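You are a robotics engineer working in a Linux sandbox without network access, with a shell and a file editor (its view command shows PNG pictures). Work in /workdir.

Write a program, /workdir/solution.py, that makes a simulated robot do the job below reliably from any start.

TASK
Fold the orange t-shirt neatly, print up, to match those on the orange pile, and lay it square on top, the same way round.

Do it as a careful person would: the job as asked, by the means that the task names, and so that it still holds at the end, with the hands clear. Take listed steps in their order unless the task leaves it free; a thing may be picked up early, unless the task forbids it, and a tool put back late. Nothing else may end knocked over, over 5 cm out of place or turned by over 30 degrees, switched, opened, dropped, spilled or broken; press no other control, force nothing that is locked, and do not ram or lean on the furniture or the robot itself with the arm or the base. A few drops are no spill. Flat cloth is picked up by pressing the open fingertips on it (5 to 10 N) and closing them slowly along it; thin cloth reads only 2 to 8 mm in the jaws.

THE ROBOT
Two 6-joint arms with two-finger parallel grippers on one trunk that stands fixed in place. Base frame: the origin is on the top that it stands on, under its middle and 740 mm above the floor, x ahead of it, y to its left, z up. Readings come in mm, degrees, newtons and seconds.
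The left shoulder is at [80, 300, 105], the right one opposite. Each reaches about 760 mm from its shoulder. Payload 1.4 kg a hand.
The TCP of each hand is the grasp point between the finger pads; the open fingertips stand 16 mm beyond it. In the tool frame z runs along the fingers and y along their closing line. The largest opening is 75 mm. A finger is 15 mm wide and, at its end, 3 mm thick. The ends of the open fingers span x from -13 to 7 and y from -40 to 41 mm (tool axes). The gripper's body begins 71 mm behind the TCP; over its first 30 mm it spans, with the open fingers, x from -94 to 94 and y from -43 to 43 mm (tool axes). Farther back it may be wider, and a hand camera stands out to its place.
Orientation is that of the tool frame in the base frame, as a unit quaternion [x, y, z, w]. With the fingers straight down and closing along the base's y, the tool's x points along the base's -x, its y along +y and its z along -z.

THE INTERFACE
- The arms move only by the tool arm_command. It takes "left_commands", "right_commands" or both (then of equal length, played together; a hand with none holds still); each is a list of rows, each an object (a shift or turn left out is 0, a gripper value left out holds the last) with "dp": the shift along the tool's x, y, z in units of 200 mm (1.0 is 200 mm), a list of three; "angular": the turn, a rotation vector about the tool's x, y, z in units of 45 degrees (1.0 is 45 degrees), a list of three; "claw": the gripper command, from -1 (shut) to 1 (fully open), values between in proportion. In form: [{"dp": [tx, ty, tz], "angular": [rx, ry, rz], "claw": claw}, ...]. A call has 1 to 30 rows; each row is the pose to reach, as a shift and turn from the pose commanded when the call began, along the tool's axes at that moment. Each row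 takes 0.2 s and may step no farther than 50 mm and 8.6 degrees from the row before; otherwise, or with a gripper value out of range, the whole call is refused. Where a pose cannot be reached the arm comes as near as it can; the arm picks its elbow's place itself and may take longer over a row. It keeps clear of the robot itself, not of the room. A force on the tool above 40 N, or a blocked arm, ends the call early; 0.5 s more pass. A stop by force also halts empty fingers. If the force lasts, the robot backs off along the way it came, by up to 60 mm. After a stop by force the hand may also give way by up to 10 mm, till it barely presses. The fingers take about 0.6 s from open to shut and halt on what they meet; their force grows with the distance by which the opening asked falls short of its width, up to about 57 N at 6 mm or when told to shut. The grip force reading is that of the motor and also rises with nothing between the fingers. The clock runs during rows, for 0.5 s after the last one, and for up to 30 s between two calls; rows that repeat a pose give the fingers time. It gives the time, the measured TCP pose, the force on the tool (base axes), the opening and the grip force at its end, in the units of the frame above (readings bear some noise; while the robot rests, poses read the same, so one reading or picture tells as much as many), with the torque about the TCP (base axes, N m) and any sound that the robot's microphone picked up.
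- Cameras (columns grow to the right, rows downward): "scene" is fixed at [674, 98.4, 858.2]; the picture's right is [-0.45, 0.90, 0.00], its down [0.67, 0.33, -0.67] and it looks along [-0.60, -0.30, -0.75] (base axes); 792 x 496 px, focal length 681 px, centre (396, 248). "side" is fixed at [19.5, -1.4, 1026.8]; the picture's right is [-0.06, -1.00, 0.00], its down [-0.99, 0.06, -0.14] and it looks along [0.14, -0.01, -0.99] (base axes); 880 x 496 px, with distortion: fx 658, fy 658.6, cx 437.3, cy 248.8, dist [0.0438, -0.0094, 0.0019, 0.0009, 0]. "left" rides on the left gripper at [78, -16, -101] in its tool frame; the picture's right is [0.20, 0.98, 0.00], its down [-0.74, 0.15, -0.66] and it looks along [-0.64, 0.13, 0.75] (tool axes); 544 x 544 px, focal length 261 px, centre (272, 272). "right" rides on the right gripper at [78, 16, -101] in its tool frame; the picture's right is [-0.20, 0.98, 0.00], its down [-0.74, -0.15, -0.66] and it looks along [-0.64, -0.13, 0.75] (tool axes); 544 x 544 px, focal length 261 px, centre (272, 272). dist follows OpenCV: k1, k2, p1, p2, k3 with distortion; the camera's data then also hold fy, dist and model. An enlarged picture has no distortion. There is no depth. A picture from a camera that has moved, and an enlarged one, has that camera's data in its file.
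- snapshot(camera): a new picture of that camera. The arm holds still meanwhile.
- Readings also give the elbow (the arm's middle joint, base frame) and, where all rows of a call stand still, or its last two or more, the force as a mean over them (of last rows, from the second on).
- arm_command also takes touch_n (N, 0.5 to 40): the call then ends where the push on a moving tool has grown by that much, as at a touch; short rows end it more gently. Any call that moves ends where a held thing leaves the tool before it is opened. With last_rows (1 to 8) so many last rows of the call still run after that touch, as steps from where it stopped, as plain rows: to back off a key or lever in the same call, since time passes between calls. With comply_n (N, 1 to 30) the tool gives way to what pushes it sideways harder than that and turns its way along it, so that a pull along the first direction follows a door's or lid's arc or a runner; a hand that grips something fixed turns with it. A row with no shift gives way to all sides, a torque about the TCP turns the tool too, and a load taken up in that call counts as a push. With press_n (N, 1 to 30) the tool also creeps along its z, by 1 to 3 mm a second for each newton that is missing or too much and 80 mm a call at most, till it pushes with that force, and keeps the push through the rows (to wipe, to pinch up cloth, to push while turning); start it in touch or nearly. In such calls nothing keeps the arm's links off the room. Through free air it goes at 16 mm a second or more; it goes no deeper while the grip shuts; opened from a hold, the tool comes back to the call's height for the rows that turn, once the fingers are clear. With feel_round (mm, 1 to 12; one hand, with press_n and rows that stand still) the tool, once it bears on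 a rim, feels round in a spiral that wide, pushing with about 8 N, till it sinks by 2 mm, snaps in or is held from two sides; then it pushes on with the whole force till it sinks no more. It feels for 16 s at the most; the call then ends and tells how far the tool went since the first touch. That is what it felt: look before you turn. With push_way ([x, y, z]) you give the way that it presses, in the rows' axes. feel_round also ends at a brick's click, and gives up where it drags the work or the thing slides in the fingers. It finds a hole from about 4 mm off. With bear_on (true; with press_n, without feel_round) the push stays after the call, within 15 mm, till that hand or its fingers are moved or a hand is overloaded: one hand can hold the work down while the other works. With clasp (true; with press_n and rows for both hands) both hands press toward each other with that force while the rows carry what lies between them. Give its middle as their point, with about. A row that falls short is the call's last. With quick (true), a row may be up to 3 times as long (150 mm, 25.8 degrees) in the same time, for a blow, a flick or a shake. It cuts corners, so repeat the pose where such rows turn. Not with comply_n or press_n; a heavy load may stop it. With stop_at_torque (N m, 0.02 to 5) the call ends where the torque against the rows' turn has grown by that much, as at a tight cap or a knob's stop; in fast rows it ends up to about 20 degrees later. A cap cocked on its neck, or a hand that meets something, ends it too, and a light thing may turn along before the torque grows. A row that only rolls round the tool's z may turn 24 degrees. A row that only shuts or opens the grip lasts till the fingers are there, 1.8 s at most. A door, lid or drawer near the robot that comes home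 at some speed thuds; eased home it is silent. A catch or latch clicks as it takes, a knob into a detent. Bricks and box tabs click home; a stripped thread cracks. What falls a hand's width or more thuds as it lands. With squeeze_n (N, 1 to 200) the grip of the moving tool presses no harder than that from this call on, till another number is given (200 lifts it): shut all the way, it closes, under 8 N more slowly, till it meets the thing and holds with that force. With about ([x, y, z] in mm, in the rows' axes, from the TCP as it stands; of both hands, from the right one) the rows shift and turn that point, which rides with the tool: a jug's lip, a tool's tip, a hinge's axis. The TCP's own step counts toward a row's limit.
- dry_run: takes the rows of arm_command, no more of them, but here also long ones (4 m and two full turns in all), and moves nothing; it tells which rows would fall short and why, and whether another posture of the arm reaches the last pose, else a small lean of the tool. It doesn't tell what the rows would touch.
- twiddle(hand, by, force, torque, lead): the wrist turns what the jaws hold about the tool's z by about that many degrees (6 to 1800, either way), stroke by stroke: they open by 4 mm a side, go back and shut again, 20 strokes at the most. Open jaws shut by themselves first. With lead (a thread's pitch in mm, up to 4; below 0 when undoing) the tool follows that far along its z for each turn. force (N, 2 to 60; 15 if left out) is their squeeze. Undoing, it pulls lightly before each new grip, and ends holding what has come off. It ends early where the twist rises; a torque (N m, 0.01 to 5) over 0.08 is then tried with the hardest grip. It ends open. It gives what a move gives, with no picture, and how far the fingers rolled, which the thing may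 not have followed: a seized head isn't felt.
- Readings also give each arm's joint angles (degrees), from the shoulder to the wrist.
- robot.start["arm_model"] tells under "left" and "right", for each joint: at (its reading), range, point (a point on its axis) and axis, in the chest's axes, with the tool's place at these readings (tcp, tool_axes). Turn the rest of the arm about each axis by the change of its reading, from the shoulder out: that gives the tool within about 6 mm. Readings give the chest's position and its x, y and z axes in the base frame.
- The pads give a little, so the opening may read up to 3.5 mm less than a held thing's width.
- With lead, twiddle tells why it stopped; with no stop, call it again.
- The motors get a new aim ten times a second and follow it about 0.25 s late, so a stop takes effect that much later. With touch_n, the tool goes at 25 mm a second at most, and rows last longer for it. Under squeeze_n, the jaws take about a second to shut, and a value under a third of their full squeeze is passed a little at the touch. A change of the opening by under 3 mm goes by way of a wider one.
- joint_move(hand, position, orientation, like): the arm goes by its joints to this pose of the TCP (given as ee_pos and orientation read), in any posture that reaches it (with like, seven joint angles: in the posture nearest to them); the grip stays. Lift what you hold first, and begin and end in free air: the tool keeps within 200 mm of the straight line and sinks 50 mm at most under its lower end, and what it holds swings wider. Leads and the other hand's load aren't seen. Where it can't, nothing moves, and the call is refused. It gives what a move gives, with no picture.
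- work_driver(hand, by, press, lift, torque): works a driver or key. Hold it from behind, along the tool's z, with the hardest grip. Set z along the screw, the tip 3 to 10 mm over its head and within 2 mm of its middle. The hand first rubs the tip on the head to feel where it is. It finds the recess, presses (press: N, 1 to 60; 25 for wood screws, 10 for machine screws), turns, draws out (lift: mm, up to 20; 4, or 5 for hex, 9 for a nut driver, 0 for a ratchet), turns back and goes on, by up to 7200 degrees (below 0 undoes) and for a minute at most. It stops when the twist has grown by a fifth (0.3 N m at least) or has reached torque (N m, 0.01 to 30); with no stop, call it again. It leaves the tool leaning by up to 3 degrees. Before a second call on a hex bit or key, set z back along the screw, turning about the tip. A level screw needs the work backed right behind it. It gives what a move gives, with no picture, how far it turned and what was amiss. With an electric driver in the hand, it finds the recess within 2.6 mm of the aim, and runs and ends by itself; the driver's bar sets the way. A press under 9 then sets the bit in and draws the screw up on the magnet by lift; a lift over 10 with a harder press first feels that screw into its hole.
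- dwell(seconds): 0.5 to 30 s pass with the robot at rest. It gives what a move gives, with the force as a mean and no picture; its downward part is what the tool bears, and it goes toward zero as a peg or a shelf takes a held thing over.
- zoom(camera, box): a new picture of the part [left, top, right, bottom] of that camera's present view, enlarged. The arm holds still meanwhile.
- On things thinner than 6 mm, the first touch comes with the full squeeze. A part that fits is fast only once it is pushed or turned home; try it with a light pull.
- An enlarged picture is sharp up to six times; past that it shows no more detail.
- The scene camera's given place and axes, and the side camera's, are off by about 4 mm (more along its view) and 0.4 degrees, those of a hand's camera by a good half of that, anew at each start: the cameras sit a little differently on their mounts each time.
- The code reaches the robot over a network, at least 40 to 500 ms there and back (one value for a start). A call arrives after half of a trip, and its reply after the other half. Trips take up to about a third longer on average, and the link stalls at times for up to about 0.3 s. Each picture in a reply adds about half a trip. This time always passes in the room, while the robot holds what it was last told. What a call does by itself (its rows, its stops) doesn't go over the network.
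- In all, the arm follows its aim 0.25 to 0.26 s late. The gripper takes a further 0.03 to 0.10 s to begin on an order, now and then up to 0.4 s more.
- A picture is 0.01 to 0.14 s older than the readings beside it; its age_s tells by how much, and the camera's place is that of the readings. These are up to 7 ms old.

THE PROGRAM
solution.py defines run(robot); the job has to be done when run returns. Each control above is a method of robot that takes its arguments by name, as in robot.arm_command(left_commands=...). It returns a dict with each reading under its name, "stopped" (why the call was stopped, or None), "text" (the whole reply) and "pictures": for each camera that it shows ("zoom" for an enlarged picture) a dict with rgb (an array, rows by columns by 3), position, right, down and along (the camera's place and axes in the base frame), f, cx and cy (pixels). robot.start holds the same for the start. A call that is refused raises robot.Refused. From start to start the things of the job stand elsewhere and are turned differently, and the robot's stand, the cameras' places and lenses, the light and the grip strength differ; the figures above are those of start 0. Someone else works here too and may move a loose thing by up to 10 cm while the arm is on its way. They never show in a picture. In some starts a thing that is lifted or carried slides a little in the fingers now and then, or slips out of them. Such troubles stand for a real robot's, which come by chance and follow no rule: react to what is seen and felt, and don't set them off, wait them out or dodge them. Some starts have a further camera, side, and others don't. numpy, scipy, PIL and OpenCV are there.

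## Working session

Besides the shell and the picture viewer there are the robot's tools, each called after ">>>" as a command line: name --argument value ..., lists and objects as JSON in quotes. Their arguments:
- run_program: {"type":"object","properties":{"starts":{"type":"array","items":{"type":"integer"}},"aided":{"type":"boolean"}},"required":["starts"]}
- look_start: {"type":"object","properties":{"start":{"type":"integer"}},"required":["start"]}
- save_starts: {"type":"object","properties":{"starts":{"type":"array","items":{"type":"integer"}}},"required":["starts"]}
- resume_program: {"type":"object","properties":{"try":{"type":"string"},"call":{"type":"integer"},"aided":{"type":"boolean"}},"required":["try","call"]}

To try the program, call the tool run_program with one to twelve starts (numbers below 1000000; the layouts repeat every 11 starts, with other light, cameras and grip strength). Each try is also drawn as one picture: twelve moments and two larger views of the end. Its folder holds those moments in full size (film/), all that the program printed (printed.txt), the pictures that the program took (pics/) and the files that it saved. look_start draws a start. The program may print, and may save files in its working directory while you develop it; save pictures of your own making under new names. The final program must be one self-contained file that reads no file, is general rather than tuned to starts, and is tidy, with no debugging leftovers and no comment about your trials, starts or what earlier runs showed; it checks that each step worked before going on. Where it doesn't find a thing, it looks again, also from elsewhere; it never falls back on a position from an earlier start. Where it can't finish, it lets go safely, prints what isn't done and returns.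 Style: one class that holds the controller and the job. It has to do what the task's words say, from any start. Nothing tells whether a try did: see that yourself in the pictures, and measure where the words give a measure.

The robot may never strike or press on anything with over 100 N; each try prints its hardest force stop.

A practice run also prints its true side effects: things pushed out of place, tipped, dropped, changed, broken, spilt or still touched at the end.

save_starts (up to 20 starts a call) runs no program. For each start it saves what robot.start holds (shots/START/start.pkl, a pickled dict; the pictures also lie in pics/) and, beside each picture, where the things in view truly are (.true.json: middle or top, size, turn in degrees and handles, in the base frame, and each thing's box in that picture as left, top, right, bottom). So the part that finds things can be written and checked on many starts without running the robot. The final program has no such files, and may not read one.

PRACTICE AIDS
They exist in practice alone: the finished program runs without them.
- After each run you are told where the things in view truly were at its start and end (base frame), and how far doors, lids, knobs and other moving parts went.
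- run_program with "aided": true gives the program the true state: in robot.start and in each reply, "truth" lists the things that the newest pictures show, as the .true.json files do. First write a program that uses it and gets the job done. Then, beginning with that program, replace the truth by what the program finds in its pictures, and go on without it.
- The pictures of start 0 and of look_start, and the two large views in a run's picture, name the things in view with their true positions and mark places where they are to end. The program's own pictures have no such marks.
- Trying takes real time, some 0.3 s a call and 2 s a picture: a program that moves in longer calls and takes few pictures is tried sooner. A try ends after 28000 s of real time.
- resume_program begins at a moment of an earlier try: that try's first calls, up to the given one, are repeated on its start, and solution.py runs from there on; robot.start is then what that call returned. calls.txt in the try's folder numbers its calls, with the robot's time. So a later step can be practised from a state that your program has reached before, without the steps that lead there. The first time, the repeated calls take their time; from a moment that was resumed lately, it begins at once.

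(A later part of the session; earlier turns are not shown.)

```bash
cd /workdir; wc -l src/*.py; cat src/a_head.py src/b_motion.py
```

```text
  129 src/a_head.py
  300 src/b_motion.py
  253 src/c_vision.py
  430 src/d_job.py
   90 src/z_dev.py
 1202 total
"""Fold the orange t-shirt like those on its pile and lay it square on top.

Lengths are in mm and angles in degrees, in the robot's base frame.
"""
from contextlib import suppress
from itertools import product

import cv2
import numpy as np
from scipy import ndimage, optimize
from scipy.spatial.distance import cdist
from scipy.spatial.transform import Rotation, Slerp

HANDS = ('left', 'right')
SIDE = {'left': 1, 'right': -1}
OTHER = {'left': 'right', 'right': 'left'}
BASE = {hand: np.array([60., 300 * SIDE[hand], 105]) for hand in HANDS}
UP = np.array([0., 0, 1])
UPPER_ARM, FOREARM, WRIST, ELBOW_BEND = 264.1, 252.2, 74.2, 13.75
JOINT_LOW = np.array([-145, -84, 44, -85, -85, -115])
JOINT_HIGH = np.array([145, 114, 171, 85, 85, 115])
JAW = 45

# The top view: a map of the table with x upward and y to the left.
CELL = 2.
MAP_X, MAP_Y = np.meshgrid(np.arange(680, -200, -CELL), np.arange(860, -860, -CELL), indexing='ij')

# Half the shirt's pattern, as (across from its middle, down from the top of the collar).
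COLLAR, SHOULDER, SLEEVE_TIP, CUFF, ARMPIT, HEM = map(np.array, (
    (52., 0), (148., 45), (260., 135), (199., 218), (166., 196), (166., 474)))
PATTERN = np.array([(0, 13), (30, 10), COLLAR, (60, 12), SHOULDER, (206, 85),
                    SLEEVE_TIP, CUFF, ARMPIT, HEM, (0, HEM[1])])
FOLDED_WIDTH, FOLDED_LENGTH = 215., 244.
SIDEWAYS = [(560, 430, 0), (560, 365, 0), (385, 190, 0), (200, 32, 0)]  # The hands' way in laying it on its side.
FLASK = 73.  # From the blue of the print to the middle of a folded shirt.
PILE_TOP, PACKET_TOP = 41., 72.


def wrap(angle, period=360):
    return (angle + period / 2) % period - period / 2


def unit(vector):
    return vector / max(np.linalg.norm(vector), 1e-9)


def heading(vector):
    return np.degrees(np.arctan2(vector[..., 1], vector[..., 0]))


def towards(angle):
    return np.stack([np.cos(np.radians(angle)), np.sin(np.radians(angle))], -1)


def resample(line, step):
    """Points at even steps along a polyline."""
    along = np.r_[0, np.cumsum(np.linalg.norm(np.diff(line, axis=0), axis=1))]
    at = np.arange(0, along[-1], step)
    return np.stack([np.interp(at, along, line[:, k]) for k in range(line.shape[1])], 1)


def tool_axes(yaw, lean):
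    """Tool frames: fingers down, back of the hand to `yaw`, then tipped towards the vector `lean`."""
    yaw, lean = np.radians(yaw), np.radians(lean)
    tip = Rotation.from_rotvec(np.c_[lean[:, 1], -lean[:, 0], 0 * yaw])
    return (tip * Rotation.from_rotvec(yaw[:, None] * UP)).as_matrix() @ np.diag([-1., 1, -1])


def solve_arm(hand, at, axes):
    """For tool poses: whether the joints allow each, and balls (x, y, z, radius) that cover the arm."""
    def dot(a, b):
        return (a * b).sum(-1)

    def on_tool(*point):
        return at + axes @ np.array(point, float)

    wrist = on_tool(-44, 0, -166)
    swing = heading(wrist - BASE[hand])
    out = np.c_[towards(swing), 0 * swing]
    across = np.cross(UP, out)
    fingers = axes[:, :, 2]
    pitch = np.arctan2(dot(fingers, out), -fingers[:, 2])
    front = out * np.cos(pitch)[:, None] + UP * np.sin(pitch)[:, None]
    knuckle = wrist + WRIST * np.cross(front, across)
    shoulder = BASE[hand] + 20 * out
    far, high = dot(knuckle - shoulder, out), (knuckle - shoulder)[:, 2]
    cosine = (far ** 2 + high ** 2 - UPPER_ARM ** 2 - FOREARM ** 2) / (2 * UPPER_ARM * FOREARM)
    bend = np.arccos(np.clip(cosine, -1, 1))
    lift = np.arctan2(far, high) - np.arctan2(FOREARM * np.sin(bend), UPPER_ARM + FOREARM * np.cos(bend))
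    roll = np.arctan2(dot(np.cross(-front, axes[:, :, 0]), fingers), dot(-front, axes[:, :, 0]))
    joints = np.c_[swing, np.degrees(lift), np.degrees(bend) + ELBOW_BEND,
                   wrap(180 - np.degrees(pitch + lift + bend) - ELBOW_BEND),
                   np.degrees(np.arcsin(np.clip(dot(fingers, across), -1, 1))), np.degrees(roll)]
    allowed = ((joints > JOINT_LOW) & (joints < JOINT_HIGH)).all(1)
    elbow = shoulder + UPPER_ARM * (out * np.sin(lift)[:, None] + UP * np.cos(lift)[:, None])
    parts = [(shoulder, elbow, 5, 42), (elbow, knuckle, 6, 42), (wrist, wrist + 75 * front, 2, 35),
             (wrist, on_tool(-44, 0, -105), 2, 36),
             (on_tool(-75, -28, -80), on_tool(-75, 28, -80), 2, 22),
             (on_tool(-10, -28, -65), on_tool(-10, 28, -65), 2, 22),
             (on_tool(25, 0, -110), on_tool(80, -16 * SIDE[hand], -101), 2, 20),
             (on_tool(-12, 0, -25), on_tool(-3, 0, 5), 2, 18)]
    balls = [np.c_[a + (b - a) * k, np.full(len(at), radius)]
             for a, b, count, radius in parts for k in np.linspace(0, 1, count)]
    return allowed, np.stack(balls, 1)


def arm_gaps(left, right):
    """The gap between the arms for each pairing of their postures, given as balls."""
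    left, right = left[:, 2:], right[:, 2:]
    gaps = cdist(left[..., :3].reshape(-1, 3), right[..., :3].reshape(-1, 3))
    gaps -= left[..., 3].reshape(-1, 1)
    gaps -= right[..., 3].ravel()
    return gaps.reshape(left.shape[:2] + right.shape[:2]).min((1, 3))


class ShirtFolder:
    """The arms' controller, the cameras' reading and the job."""

    def __init__(self, robot):
        self.robot = robot
        self.state = robot.start
        self.cameras = [name for name in ('side', 'scene') if name in robot.start['pictures']]
        self.sent, self.aim = {}, {hand: np.full(7, 75.) for hand in HANDS}
        self.adopt_readings()
        self.wall = self.edge = self.limit = np.inf
        self.hem_side = self.pile_side = -1
        self.rest_joints = {}
        self.home = self.pile = None

    # ------------------------------------------------------------------ moving

    def pose(self, hand):
        return (np.array(self.state[hand + '_ee_pos'], float),
                Rotation.from_quat(self.state[hand + '_orientation']).as_matrix())

    def free(self, hand, at, axes):
        """Which tool poses are in reach and clear of the wall, the table, the camera pole and the arm itself."""
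        allowed, balls = solve_arm(hand, at, axes)
        x, y, z, radius = np.moveaxis(balls, -1, 0)
        foot = np.sqrt((x - BASE[hand][0]) ** 2 + (y - BASE[hand][1]) ** 2 + np.maximum(z - 150, 0) ** 2) - radius
        camera = np.linalg.norm(balls[:, :5, :3] - balls[:, -3:-2, :3], axis=2) - radius[:, :5] - radius[:, -3:-2]
        return (allowed & ((x + radius).max(1) < self.wall - 14) & ((np.hypot(x, y) - radius).min(1) > 32)
                & (foot[:, -8:].min(1) > 64) & (camera.min(1) > 20)
                & ((z - radius)[:, :-2].min(1) > np.minimum(at[:, 2] - 10, 12)))

    def postures(self, hand, aims):
        """Tool frames for aims (x, y, z, yaw, lean x, lean y), each tipped no more than it must be."""
        tips = np.r_[np.arange(0, 130, 1.5), np.arange(-1.5, -40, -1.5)]
        every = np.repeat(aims, len(tips), 0)
        lean = every[:, 4:6] + np.tile(tips, len(aims))[:, None] * towards(heading(every[:, :3] - BASE[hand]))
        axes = tool_axes(every[:, 3], lean)
        good = self.free(hand, every[:, :3], axes).reshape(len(aims), -1)
        if not good.any(1).all():
            raise RuntimeError(f'the {hand} hand cannot reach {np.round(aims[np.argmin(good.any(1))])}')
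        least = np.argmin(np.where(good, np.abs(tips), np.inf), 1)
        return axes.reshape(len(aims), -1, 3, 3)[np.arange(len(aims)), least]

    def plan(self, legs, step=48, turn=8.3):
        """Poses, row by row, for straight legs. A leg gives each hand its new at, yaw, lean or jaw."""
        hands = [hand for hand in HANDS if any(hand in leg for leg in legs)]
        aim = {hand: self.aim[hand] for hand in hands}
        path = {hand: [(*self.sent[hand], 0)] for hand in hands}
        knots = np.linspace(0, 1, 13)
        for leg in legs:
            lines, cost = {}, np.zeros(len(knots) - 1)
            for hand in hands:
                goal, end = leg.get(hand, {}), aim[hand].copy()
                end[:3] = goal.get('at', end[:3] + goal.get('by', 0))
                end[3] = goal.get('yaw', end[3])
                end[4:6] = goal.get('lean', end[4:6])
                end[6] = goal.get('jaw', end[6])
                aims = aim[hand] + knots[:, None] * (end - aim[hand])
                frames = Rotation.from_matrix([path[hand][-1][1], *self.postures(hand, aims[1:])])
                cost = np.maximum(cost, np.degrees((frames[:-1].inv() * frames[1:]).magnitude()) / turn)
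                cost = np.maximum(cost, np.linalg.norm(aims[1, :3] - aims[0, :3]) / leg.get('step', step))
                lines[hand] = aim[hand], end, Slerp(knots, frames)
                aim[hand] = end
            spent = np.r_[0, np.cumsum(cost + 1e-6)]
            count = max(int(np.ceil(spent[-1] - 1e-3)), leg.get('rows', 1))
            for share in np.interp(np.arange(1, count + 1) / count * spent[-1], spent, knots):
                for hand, (begin, end, frames) in lines.items():
                    now = begin + share * (end - begin)
                    path[hand].append((now[:3], frames(share).as_matrix(), now[6] if leg.get('slowly') else end[6]))
        return {hand: rows[1:] for hand, rows in path.items()}, aim

    def commands(self, path):
        """Poses as rows relative to the poses last commanded."""
        rows = {}
        for hand, poses in path.items():
            at, axes = self.sent[hand]
            rows[hand + '_commands'] = [
                {'dp': (axes.T @ (to - at) / 200).tolist(),
                 'angular': (np.degrees(Rotation.from_matrix(axes.T @ frame).as_rotvec()) / 45).tolist(),
                 'claw': float(jaw / 37.5 - 1)} for to, frame, jaw in poses]
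        return rows

    def move(self, *legs, quick=False):
        """Play the legs; raises RuntimeError where the arms did not get to the end."""
        path, aim = self.plan(legs, 140, 25) if quick else self.plan(legs)
        for first in range(0, len(next(iter(path.values()))), 30):
            part = {hand: poses[first:first + 30] for hand, poses in path.items()}
            self.state = self.robot.arm_command(**self.commands(part), **({'quick': True} if quick else {}))
            self.sent.update({hand: poses[-1][:2] for hand, poses in part.items()})
            lag = max(np.linalg.norm(self.lag(hand)) for hand in part)
            if self.state['stopped'] or 'out of reach' in self.state['text'] or lag > 60:
                self.adopt_readings(part)
                raise RuntimeError(f"a move ended early ({self.state['stopped'] or 'it fell short'})")
        self.aim.update(aim)

    def lag(self, hand):
        """How far the soft arm has stayed behind its command."""
        return self.sent[hand][0] - self.pose(hand)[0]

    def adopt_readings(self, hands=HANDS):
        """Take the measured poses for the commanded ones, as after a stop."""
        for hand in hands:
            at, axes = self.sent[hand] = self.pose(hand)
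            lean = np.degrees(np.arccos(np.clip(-axes[2, 2], -1, 1))) * unit(axes[:2, 2])
            back = tool_axes(np.zeros(1), lean[None])[0].T @ axes[:, 0]
            outward = self.outward(hand, at)
            yaw = outward + wrap(-heading(back) - outward)
            self.aim[hand] = np.r_[at, yaw, lean, self.aim[hand][6]]

    def passable(self, *legs):
        """Whether the arms could play these legs without meeting each other."""
        try:
            path, _ = self.plan(legs)
        except RuntimeError:
            return False
        rows = len(next(iter(path.values())))
        some = np.unique(np.linspace(0, rows - 1, 30).round().astype(int))
        path = {hand: [poses[k] for k in some] for hand, poses in path.items()}
        poses = ([self.sent[hand]] + path.get(hand, [self.sent[hand]] * len(some)) for hand in HANDS)
        gaps = np.diag(arm_gaps(*(solve_arm(hand, *(np.array([pose[k] for pose in rows]) for k in (0, 1)))[1]
                                  for hand, rows in zip(HANDS, poses))))
        return (gaps.min() > min(gaps[0], gaps[-1], 45) - 12
                and 'short' not in self.robot.dry_run(**self.commands(path))['text'])

    @staticmethod
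    def outward(hand, at):
        return heading(np.asarray(at[:2]) - BASE[hand][:2])

    @staticmethod
    def ahead(at):
        """The place, or one before it from where a hand gets round its own foot."""
        return np.maximum(at, [240, -np.inf, 0])

    def resting(self, hand):
        """A place from where the arm hides little of the table."""
        at = [320, 345 * SIDE[hand], 360]
        return {'at': at, 'yaw': self.outward(hand, at), 'lean': 0, 'jaw': JAW}

    def swing(self, hand, goal):
        """Take one hand round its own foot to a goal, at the greater of the two heights."""
        here, there = self.aim[hand], np.r_[goal['at'], goal['yaw'], np.zeros(2) + goal['lean']]
        half = (here[:6] + there) / 2
        out = half[:2] - BASE[hand][:2]
        via = np.r_[BASE[hand][:2] + max(np.linalg.norm(out), 270) * unit(out), max(here[2], there[2])]
        self.move({hand: {'at': via, 'yaw': self.rolled(hand, via, half[3]), 'lean': half[4:]}}, {hand: goal})

    def travel(self, *legs):
        """Play the legs with the hands together or in turn, whichever keeps them apart; false where neither does."""
        in_turn = [[{hand: leg[hand]} for leg in legs] for hand in legs[0]]
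        for way in (legs, sum(in_turn, []), sum(in_turn[::-1], [])):
            if self.passable(*way):
                self.move(*way)
                return True
        return False

    def release(self, hands=HANDS, rest=True, jaw=JAW):
        """Open the fingers, draw them up out of the cloth and go to rest."""
        self.move({**{hand: {'by': UP, 'jaw': jaw} for hand in hands}, 'rows': 3}, {hand: {'by': 55 * UP} for hand in hands})
        legs = [{hand: {'at': self.ahead(self.aim[hand][:3] + 50 * UP)} for hand in hands}]
        if rest:
            legs += [{hand: {'at': [max(self.aim[hand][0], 270), max(SIDE[hand] * self.aim[hand][1], 130) * SIDE[hand], 280],
                             'lean': 0} for hand in hands},
                     {hand: self.resting(hand) for hand in hands}]
        if not self.travel(*legs):
            self.recover()

    def recover(self):
        """Set down what is held, open both hands and bring them to rest by their joints."""
        def attempt(*legs):
            with suppress(RuntimeError, self.robot.Refused):
                self.move(*legs)

        holding = [hand for hand in HANDS if self.holds(hand) and self.aim[hand][2] > 150]
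        if holding:
            attempt(*({hand: {'at': [320, 120 * SIDE[hand], z], 'yaw': -35 * SIDE[hand], 'lean': 0} for hand in holding}
                      for z in (max(self.aim[hand][2] for hand in holding), 130)))
        waiting = sorted(HANDS, key=lambda hand: -SIDE[hand] * self.aim[hand][1])
        for back in (0, 50, 100):
            for hand in waiting:
                self.aim[hand][6] = JAW
                self.state = self.robot.arm_command(**self.commands({hand: [(*self.sent[hand], JAW)] * 3}))
                aside = back * np.r_[unit(np.array(self.resting(hand)['at'][:2]) - self.aim[hand][:2]), 0]
                attempt({hand: {'by': aside + max(200 - self.aim[hand][2], 0) * UP}})
            waiting = [hand for hand in waiting if not self.swing_home(hand)]
        if waiting:
            raise RuntimeError('an arm is stuck')

    def swing_home(self, hand):
        """Bring a hand to rest by its joints; false where it did not get there."""
        rest = self.resting(hand)
        aim = np.r_[rest['at'], rest['yaw'], 0, 0, JAW]
        axes = self.postures(hand, aim[None])[0]
        try:
            self.state = self.robot.joint_move(hand=hand, position=rest['at'], like=self.rest_joints[hand],
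                                               orientation=Rotation.from_matrix(axes).as_quat().tolist())
        except self.robot.Refused:
            return False
        self.aim[hand], self.sent[hand] = aim, (aim[:3], axes)
        if np.linalg.norm(self.lag(hand)) > 30:
            self.adopt_readings([hand])
            return False
        return True

    # ---------------------------------------------------------------- pinching

    def pinch_poses(self, hand, spot, inward, height=0, play=25, jaw=JAW):
        """Ways to set both fingertips at `spot`, closing across the direction `inward`, as (cost, goal)."""
        back, skew, tip = (grid.ravel() for grid in np.meshgrid(
            [180, 0], play * np.arange(-2.4, 2.5, .4), np.arange(-25, 36, 5.), indexing='ij'))
        outward = self.outward(hand, spot)
        yaw = outward + wrap(inward + back + skew - outward)
        lean = tip[:, None] * towards(yaw)
        axes = tool_axes(yaw, lean)
        at = np.r_[spot, height] - 16 * axes[:, :, 2] * [1, 1, 0]
        good = self.free(hand, at + 5 * UP, axes) & self.free(hand, at + 85 * UP, axes) & (np.abs(yaw - outward) < 110)
        cost = (skew / play) ** 2 + (tip / 25) ** 2 + ((yaw - outward) / 110) ** 2
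        return [(cost[k], {'at': at[k] + 70 * UP, 'yaw': yaw[k], 'lean': lean[k], 'jaw': jaw}) for k in np.flatnonzero(good)]

    def best_pair(self, ways, drops=(0,)):
        """From the hands' (cost, goal) lists, the cheapest goals that keep the arms apart: (cost, goals)."""
        ways = {hand: sorted(options, key=lambda way: way[0])[:90] for hand, options in ways.items()}
        if not all(ways.values()):
            return np.inf, None

        def balls(hand, drop):
            if hand not in ways:
                return solve_arm(hand, *(part[None] for part in self.sent[hand]))[1]
            at, yaw, lean = (np.array([goal[key] for _, goal in ways[hand]]) for key in ('at', 'yaw', 'lean'))
            return solve_arm(hand, at - drop * UP, tool_axes(yaw, lean))[1]

        gaps = np.min([arm_gaps(balls('left', drop), balls('right', drop)) for drop in drops], 0)
        costs = np.add.outer(*([cost for cost, _ in ways.get(hand, [(0, None)])] for hand in HANDS))
        costs = costs + np.exp((48 - gaps) / 12)
        best = np.unravel_index(np.argmin(costs), costs.shape)
        return costs[best], {hand: ways[hand][k][1] for hand, k in zip(HANDS, best) if hand in ways}

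    def keep_apart(self, stops):
        """Legs through stops of {hand: (place of the pinch, yaw)}, with the hands turned and tipped to stay apart."""
        change = np.array(list(product((-10, 0, 10), *[(-21, -12, -5, 0, 5, 12, 21)] * 2)))
        last, legs = {hand: np.r_[0, self.aim[hand][4:6]] for hand in HANDS}, []
        for stop in stops:
            ways = {}
            for hand, (tip, yaw) in stop.items():
                new = last[hand] + change
                axes = tool_axes(yaw + new[:, 0], new[:, 1:])
                at = tip - 12 * axes[:, :, 2]
                cost = (change ** 2).sum(1) / 900 + (new ** 2) @ [1 / 400, 1 / 3600, 1 / 3600]
                ways[hand] = [(cost[k], {'at': at[k], 'yaw': yaw + new[k, 0], 'lean': new[k, 1:]})
                              for k in np.flatnonzero(self.free(hand, at, axes))]
            goals = self.best_pair(ways)[1]
            if not goals:
                raise RuntimeError('the arms cannot pass each other')
            last = {hand: np.r_[goal['yaw'] - stop[hand][1], goal['lean']] for hand, goal in goals.items()}
            legs.append(goals)
        return legs

    def hover(self, goals):
        """Bring open hands to their goals from above; false where there is no way."""
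        above = {hand: {**goal, 'at': self.ahead(goal['at'] + 40 * UP)} for hand, goal in goals.items()}
        return self.travel(above, goals)

    def pinch(self, goals, height=0):
        """From their goals, press the open fingertips on the cloth, close them slowly along it and lift a little."""
        spots, depths = {}, {}
        for hand, goal in goals.items():
            spots[hand] = np.r_[goal['at'][:2] + .7 * self.lag(hand)[:2], height + 20]
            depths[hand] = (np.sum((spots[hand] - BASE[hand])[:2] ** 2) + 230 ** 2) / 1e4

        def pressed(rise, **goal):
            return {hand: {'at': at + (rise - depths[hand]) * UP, **goal} for hand, at in spots.items()}

        lifting = ({**pressed(0, jaw=0), 'rows': 3}, {hand: {'at': at + 5 * UP} for hand, at in spots.items()},
                   {**{hand: {'at': at + 45 * UP} for hand, at in spots.items()}, 'step': 30})
        try:
            self.move({hand: {'at': at + 8 * UP} for hand, at in spots.items()}, {**pressed(2), 'step': 15}, pressed(1.6),
                      {**pressed(.6, jaw=0), 'rows': 5, 'slowly': True}, *lifting)
        except RuntimeError:
            if 'held thing' not in (self.state['stopped'] or ''):
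                raise
            self.move(*lifting)

    def holds(self, hand):
        return self.aim[hand][6] < 10 and self.state[hand + '_grip_width'] > .8

    def pinch_any(self, *choices, height=0, through=False, **options):
        """Pinch by the best of some choices of {hand: (spot, inward)}; gives the one that holds, or None.

        With `through`, a hand that got the upper layer alone pinches again.
        """
        found = []
        for grips in choices:
            cost, goals = self.best_pair({hand: self.pinch_poses(hand, *grip, height, **options)
                                          for hand, grip in grips.items()}, (-15, 65))
            found.append((cost, cost - sum(SIDE[hand] * spot[1] for hand, (spot, _) in grips.items()) / 100, goals, grips))
        for cost, _, goals, grips in sorted(found, key=lambda way: way[1]):
            if cost < 30 and self.hover(goals):
                self.pinch(goals, height)
                for wider in (10, 20, 30) if through else ():
                    thin = {hand: goal for hand, goal in goals.items() if self.state[hand + '_grip_width'] < 2.65}
                    if thin:
                        self.move({hand: {'by': -35 * UP} for hand in thin},
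                                  {**{hand: {'jaw': JAW + wider} for hand in thin}, 'rows': 3},
                                  {hand: {'at': goal['at']} for hand, goal in thin.items()})
                        self.pinch(thin, height)
                if all(map(self.holds, goals)):
                    return grips
                self.release(list(goals))
                break
        return None

    def rolled(self, hand, at, yaw, most=103):
        """The yaw nearest to the one asked that the wrist allows here."""
        outward = self.outward(hand, at)
        return np.clip(yaw, outward - most, outward + most)
```

```bash
cd /workdir; cat src/c_vision.py
```

```text
    # ----------------------------------------------------------------- looking

    @staticmethod
    def project(picture, points):
        """Column, row and depth of base-frame points in a picture."""
        ray = points - np.asarray(picture['position'])
        depth = ray @ np.asarray(picture['along'])
        x, y = (ray @ np.asarray(picture[axis]) / np.maximum(depth, 1) for axis in ('right', 'down'))
        if picture.get('dist') is not None:
            k1, k2, p1, p2, k3 = picture['dist']
            r = np.minimum(x * x + y * y, 3)
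            gain = 1 + k1 * r + k2 * r ** 2 + k3 * r ** 3
            x, y = (x * gain + 2 * p1 * x * y + p2 * (r + 2 * x * x),
                    y * gain + p1 * (r + 2 * y * y) + 2 * p2 * x * y)
        return picture['cx'] + picture['f'] * x, picture['cy'] + picture.get('fy', picture['f']) * y, depth

    @staticmethod
    def orange(rgb):
        shade = np.log(cv2.GaussianBlur(rgb.astype('f4'), (0, 0), .7) + 4)
        return (shade[..., 0] - shade[..., 1] > .33) & (shade[..., 1] - shade[..., 2] > .3)

    def top_view(self, picture, height):
        """A picture laid on the map at a height: what is orange, what is in sight, and its colours."""
        rgb = np.ascontiguousarray(picture['rgb'])
        arms = [solve_arm(hand, *(part[None] for part in self.pose(hand)))[1][0] for hand in HANDS]
        posts = [np.c_[np.linspace([x, y, 0], [x, y, top], 40), np.full(40, radius)]
                 for x, y, top, radius in ((0, 0, 950, 18), (60, 300, 105, 36), (60, -300, 105, 36))]
        balls = np.vstack(arms + posts)
        hidden = np.zeros(rgb.shape[:2], 'u1')
        for column, row, depth, radius in zip(*self.project(picture, balls[:, :3]), balls[:, 3]):
            if depth > 60 and max(abs(column), abs(row)) < 5000:
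                cv2.circle(hidden, (int(column), int(row)), int((radius + 14) * picture['f'] / depth), 1, -1)
        cloth = self.orange(rgb)
        column, row, depth = self.project(picture, np.dstack([MAP_X, MAP_Y, np.full_like(MAP_X, height)]))

        def onto_map(image):
            return cv2.remap(image, column.astype('f4') - .5, row.astype('f4') - .5, cv2.INTER_LINEAR)

        seen = (onto_map(((hidden == 0) | ndimage.binary_fill_holes(cloth)).astype('f4')) > .9) & (depth > 0)
        return (onto_map(cloth.astype('f4')) > .5) & seen, seen, onto_map(rgb)

    def snapshot(self, camera):
        return self.robot.snapshot(camera=camera)['pictures'][camera]

    def look(self, height=5):
        """The shirt as the fixed cameras see it: its mask, outline, print, and where the table is in sight."""
        cloth, seen = np.zeros((2,) + MAP_X.shape, bool)
        rgb = np.zeros(MAP_X.shape + (3,), 'u1')
        for camera in self.cameras:
            orange, visible, colours = self.top_view(self.snapshot(camera), height)
            new = visible & ~seen
            cloth[new], rgb[new] = orange[new], colours[new]
            seen |= visible
        cloth &= np.abs(MAP_Y) < 360
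        labels, count = ndimage.label(ndimage.binary_fill_holes(ndimage.binary_closing(cloth, iterations=2)))
        if not count:
            raise RuntimeError('the shirt is not in sight')
        mask = labels == 1 + np.argmax(np.bincount(labels.ravel())[1:])
        border = max(cv2.findContours(mask.astype('u1'), cv2.RETR_EXTERNAL, cv2.CHAIN_APPROX_NONE)[0], key=len)[:, 0]
        border = np.c_[MAP_X[border[:, 1], 0], MAP_Y[0, border[:, 0]]]
        outline = resample(ndimage.gaussian_filter1d(border, 1.2, axis=0, mode='wrap'), 4)
        printed = ndimage.binary_erosion(mask, iterations=4) & ~cloth & seen & (rgb[..., 2] > 1.8 * np.median(rgb[cloth][:, 2]))
        return {'mask': mask, 'seen': seen, 'rgb': rgb, 'outline': outline, 'print': printed,
                'points': np.c_[MAP_X[mask], MAP_Y[mask]]}

    def survey_table(self):
        """Find how far the table goes, and whether a wall or a drop ends it."""
        found = []
        for camera in self.cameras:
            orange, seen, rgb = self.top_view(self.snapshot(camera), 0)
            shade = np.ma.array(np.log(rgb.mean(2) + 4), mask=orange | ~seen | (np.abs(MAP_Y) > 300))
            change = np.abs(shade[:-4] - shade[2:-2]) + np.abs(shade[4:] - shade[2:-2])
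            strength = np.ma.median(change, 1).filled(0) * (change.count(1) > 40) * (MAP_X[2:-2, 0] > 380)
            row = np.argmax(strength) + 2
            if strength.max() > .09 and row > 6:
                beyond, before = np.ma.median(shade[max(row - 20, 0):row - 3]), np.ma.median(shade[row + 30:row + 50])
                found.append((MAP_X[row, 0], bool(beyond - before < -.5)))
        self.edge, drop = found[0] if found else (540., False)
        self.wall = np.inf if drop else self.edge
        self.limit = self.edge - (12 if drop else 56)

    @staticmethod
    def sample(image, points, order=1):
        """Values of a map at table points."""
        cells = [(MAP_X[0, 0] - points[..., 0]) / CELL, (MAP_Y[0, 0] - points[..., 1]) / CELL]
        return ndimage.map_coordinates(image.astype('f4'), cells, order=order, mode='nearest')

    @staticmethod
    def match(outline, shape, usable):
        """Where a piece of the pattern fits the outline best: the error, and a function that places its points."""
        chain = resample(shape, 4)
        centre = chain.mean(0)
        best = (np.inf,)
        for direction in (1, -1):
            index = (np.arange(len(outline))[:, None] + direction * np.arange(len(chain))) % len(outline)
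            pieces = outline[index] @ [1, 1j]
            middle = pieces.mean(1, keepdims=True)
            flip = np.array([1, 1j * direction])
            model = (chain - centre) @ flip
            turn = np.exp(1j * np.angle((pieces - middle) @ model.conj()))[:, None]
            error = np.sqrt(np.mean(np.abs(pieces - middle - turn * model) ** 2, 1))
            error += 1e3 * (1 - usable[index].mean(1))
            k = np.argmin(error)
            if error[k] < best[0]:
                best = error[k], middle[k, 0], turn[k, 0], flip
        error, middle, turn, flip = best

        def place(point):
            z = middle + turn * ((point - centre) @ flip)
            return np.array([z.real, z.imag])

        return error, place

    @staticmethod
    def bends(outline, span=6):
        """How sharply the outline turns at each point; corners are positive, notches negative."""
        ahead, behind = np.roll(outline, -span, 0) - outline, outline - np.roll(outline, span, 0)
        return wrap(heading(ahead) - heading(behind))

    def corner_near(self, view, spot, within=30):
        """The sharpest corner of the outline near a spot, or the spot itself."""
        outline = view['outline']
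        distance = np.linalg.norm(outline - spot, axis=1)
        score = np.where(distance < within, self.bends(outline) - distance / 2, -np.inf)
        return outline[np.argmax(score)] if score.max() > 25 else spot

    def grip_at(self, view, tip, depth=18):
        """A grip on a tip of the cloth: (spot, direction into the cloth), kept on the table and off the wall."""
        points = view['points']
        distance = np.linalg.norm(points - tip, axis=1)
        inward = unit(points[distance < distance.min() + 45].mean(0) - tip)
        spot = tip + depth * inward
        spot[0] = min(spot[0], self.limit)
        return spot, heading(inward)

    def find_sleeve(self, view):
        """A sleeve that lies free on the far side: its tip and where that puts the other shoulder, or None."""
        outline, best = view['outline'], (7.5, None)
        for opening, underarm, splay in product((1, .8, .62), (1, .4), (60, 90, 120)):
            cuff = SLEEVE_TIP + opening * (CUFF - SLEEVE_TIP)
            armpit = cuff + underarm * (ARMPIT - CUFF)
            shape = np.array([(SHOULDER + PATTERN[5]) / 2, PATTERN[5], SLEEVE_TIP, cuff, armpit,
                              armpit + 55 * towards(splay)])
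            error, place = self.match(outline, shape, outline[:, 0] > 190)
            error += (1 - opening) * 2 + (1 - underarm) * 2 + abs(splay - 90) / 50
            if error < best[0]:
                best = error, (self.corner_near(view, place(SLEEVE_TIP)), place(SHOULDER * [-1, 1]))
        return best[1]

    def find_corner(self, view, ends):
        """A free corner from which a straight edge, as long as a hem, runs to one of the held ends: (corner, hand)."""
        outline, found = view['outline'], []
        bends = self.bends(outline, 8)
        peaks = (bends > 55) & (bends == ndimage.maximum_filter1d(bends, 15, mode='wrap'))
        for k, (hand, end), way in product(np.flatnonzero(peaks), ends.items(), (1, -1)):
            corner = self.corner_near(view, outline[k], 15)
            edge = outline[(k + way * np.arange(4, 42)) % len(outline)] - corner
            along = unit(end - corner)
            stray = np.abs(edge @ [-along[1], along[0]]).mean()
            length = np.linalg.norm(end - corner)
            if corner[0] > end[0] + 90 and 170 < length < 350 and edge[-1] @ along > 130 and stray < 22:
                found.append((stray - length / 10, corner, hand))
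        return min(found, key=lambda one: one[0])[1:] if found else None

    def find_hem(self, view):
        """Both hem corners, where the hem lies free at its full length."""
        best = (np.inf,)
        for half in (HEM[0], HEM[0] - 12):
            shape = np.array([[half, 360], [half, HEM[1]], [-half, HEM[1]], [-half, 360]])
            error, place = self.match(view['outline'], shape, view['outline'][:, 0] > 190)
            if error < best[0]:
                best = error, place(shape[1]), place(shape[2])
        return [self.corner_near(view, corner) for corner in best[1:]] if best[0] < 13 else None

    @staticmethod
    def blue(rgb):
        red, green, blue = np.moveaxis(rgb.astype(float), -1, 0)
        return (blue > 1.15 * red) & (blue > 1.08 * green)

    def find_flask(self, view):
        """The middle of the blue in the print, or None where the print does not show."""
        found = view['print'] & self.blue(view['rgb'])
        return np.array([MAP_X[found].mean(), MAP_Y[found].mean()]) if found.sum() > 100 else None

    def read_print(self, picture, near, top):
        """The print on a folded shirt, the nearest to a place: the middle of its blue, and the cloth around; or None."""
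        cloth, _, rgb = self.top_view(picture, top)
        labels, count = ndimage.label(self.blue(rgb))
        found = []
        for label in 1 + np.flatnonzero(np.bincount(labels.ravel())[1:] > 300 / CELL ** 2):
            flask = np.array([MAP_X[labels == label].mean(), MAP_Y[labels == label].mean()])
            around = np.hypot(MAP_X - flask[0], MAP_Y - flask[1]) < 65
            if cloth[around].mean() > .3:
                found.append((np.linalg.norm(flask - near), flask, around))
        if not found or min(one[0] for one in found) > 260:
            return None
        _, flask, around = min(found, key=lambda one: one[0])
        redness = np.log(rgb[..., 0] + 4.) - np.log(rgb[..., 1] + 4.)
        cloth &= redness > .68 * np.median(redness[around & cloth])
        labels, _ = ndimage.label(ndimage.binary_opening(ndimage.binary_fill_holes(
            ndimage.binary_closing(cloth, iterations=3)), iterations=2))
        mask = labels == 1 + np.argmax(np.bincount(labels[around], minlength=2)[1:])
        return flask, np.c_[MAP_X[mask], MAP_Y[mask]]

    def read_pile(self, picture, near, top):
        """A folded shirt in a picture from above: its pose (x, y, heading of the collar), print and points; or None."""
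        found = self.read_print(picture, near, top)
        if not found or not 30000 < len(found[1]) * CELL ** 2 < 75000:
            return None
        flask, points = found
        middle, _, angle = cv2.minAreaRect(points.astype('f4'))
        collar = heading(middle - flask)
        collar += wrap(angle - collar, 90)
        return np.r_[flask + FLASK * towards(collar), collar], flask, points

    def on_table(self, lie, points):
        """Pattern points on the table, for a shirt with its collar at lie[:2] and its hem towards lie[2]."""
        points = np.asarray(points, float)
        return lie[:2] + points[..., :1] * self.hem_side * towards(lie[2] - 90) + points[..., 1:] * towards(lie[2])

    def in_pattern(self, lie, points):
        """Table points as (across, down) of a shirt that lies so."""
        return (points - lie[:2]) @ (self.on_table(lie, np.eye(2)) - lie[:2]).T

    def fit_pattern(self, view, down, whole):
        """Fit the pattern, whole or without its near side, to a shirt with its hem roughly towards `down`.

        Gives the lie, how much the shirt is shorter than the pattern, and the misfit of the body and of the sleeves.
        """
        rim = resample(np.vstack([PATTERN[::-1] * [-1, 1], PATTERN[1:]]), 6)
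        rim = rim[whole | (rim[:, 0] > -75)]
        mask = view['mask']
        distance = CELL * (ndimage.distance_transform_edt(~mask) - ndimage.distance_transform_edt(mask))
        clear = ndimage.binary_erosion(view['seen'], iterations=4) & (MAP_X < self.edge - 8)
        sleeve = (np.abs(rim[:, 0]) > 150) & (rim[:, 1] < 235)
        lie = np.array([0., 0, down])
        across, along = self.in_pattern(lie, view['points']).T
        side = np.percentile(across[along > along.max() - 180], 98)
        fit = np.r_[self.on_table(lie, [side - HEM[0], along.max() - HEM[1] + 10]), down, 10]

        def laid(fit):
            return self.on_table(fit, rim - np.outer(rim[:, 1] > 260, [0, fit[3]]))

        for scale in (30, 12, 5):
            used = self.sample(clear, laid(fit), 0) > 0
            if used.sum() < 60:
                return fit[:3], 0, np.inf, np.inf
            fit = optimize.least_squares(
                lambda fit: np.r_[self.sample(distance, laid(fit)[used]) * np.where(sleeve[used], .4, 1), fit[3] / 8],
                fit, loss='cauchy', f_scale=scale, x_scale=[1, 1, .2, 1]).x
        error = np.abs(self.sample(distance, laid(fit)))
        return fit[:3], fit[3], np.percentile(error[used & ~sleeve], 95), np.percentile(np.r_[0, error[used & sleeve]], 90)
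```

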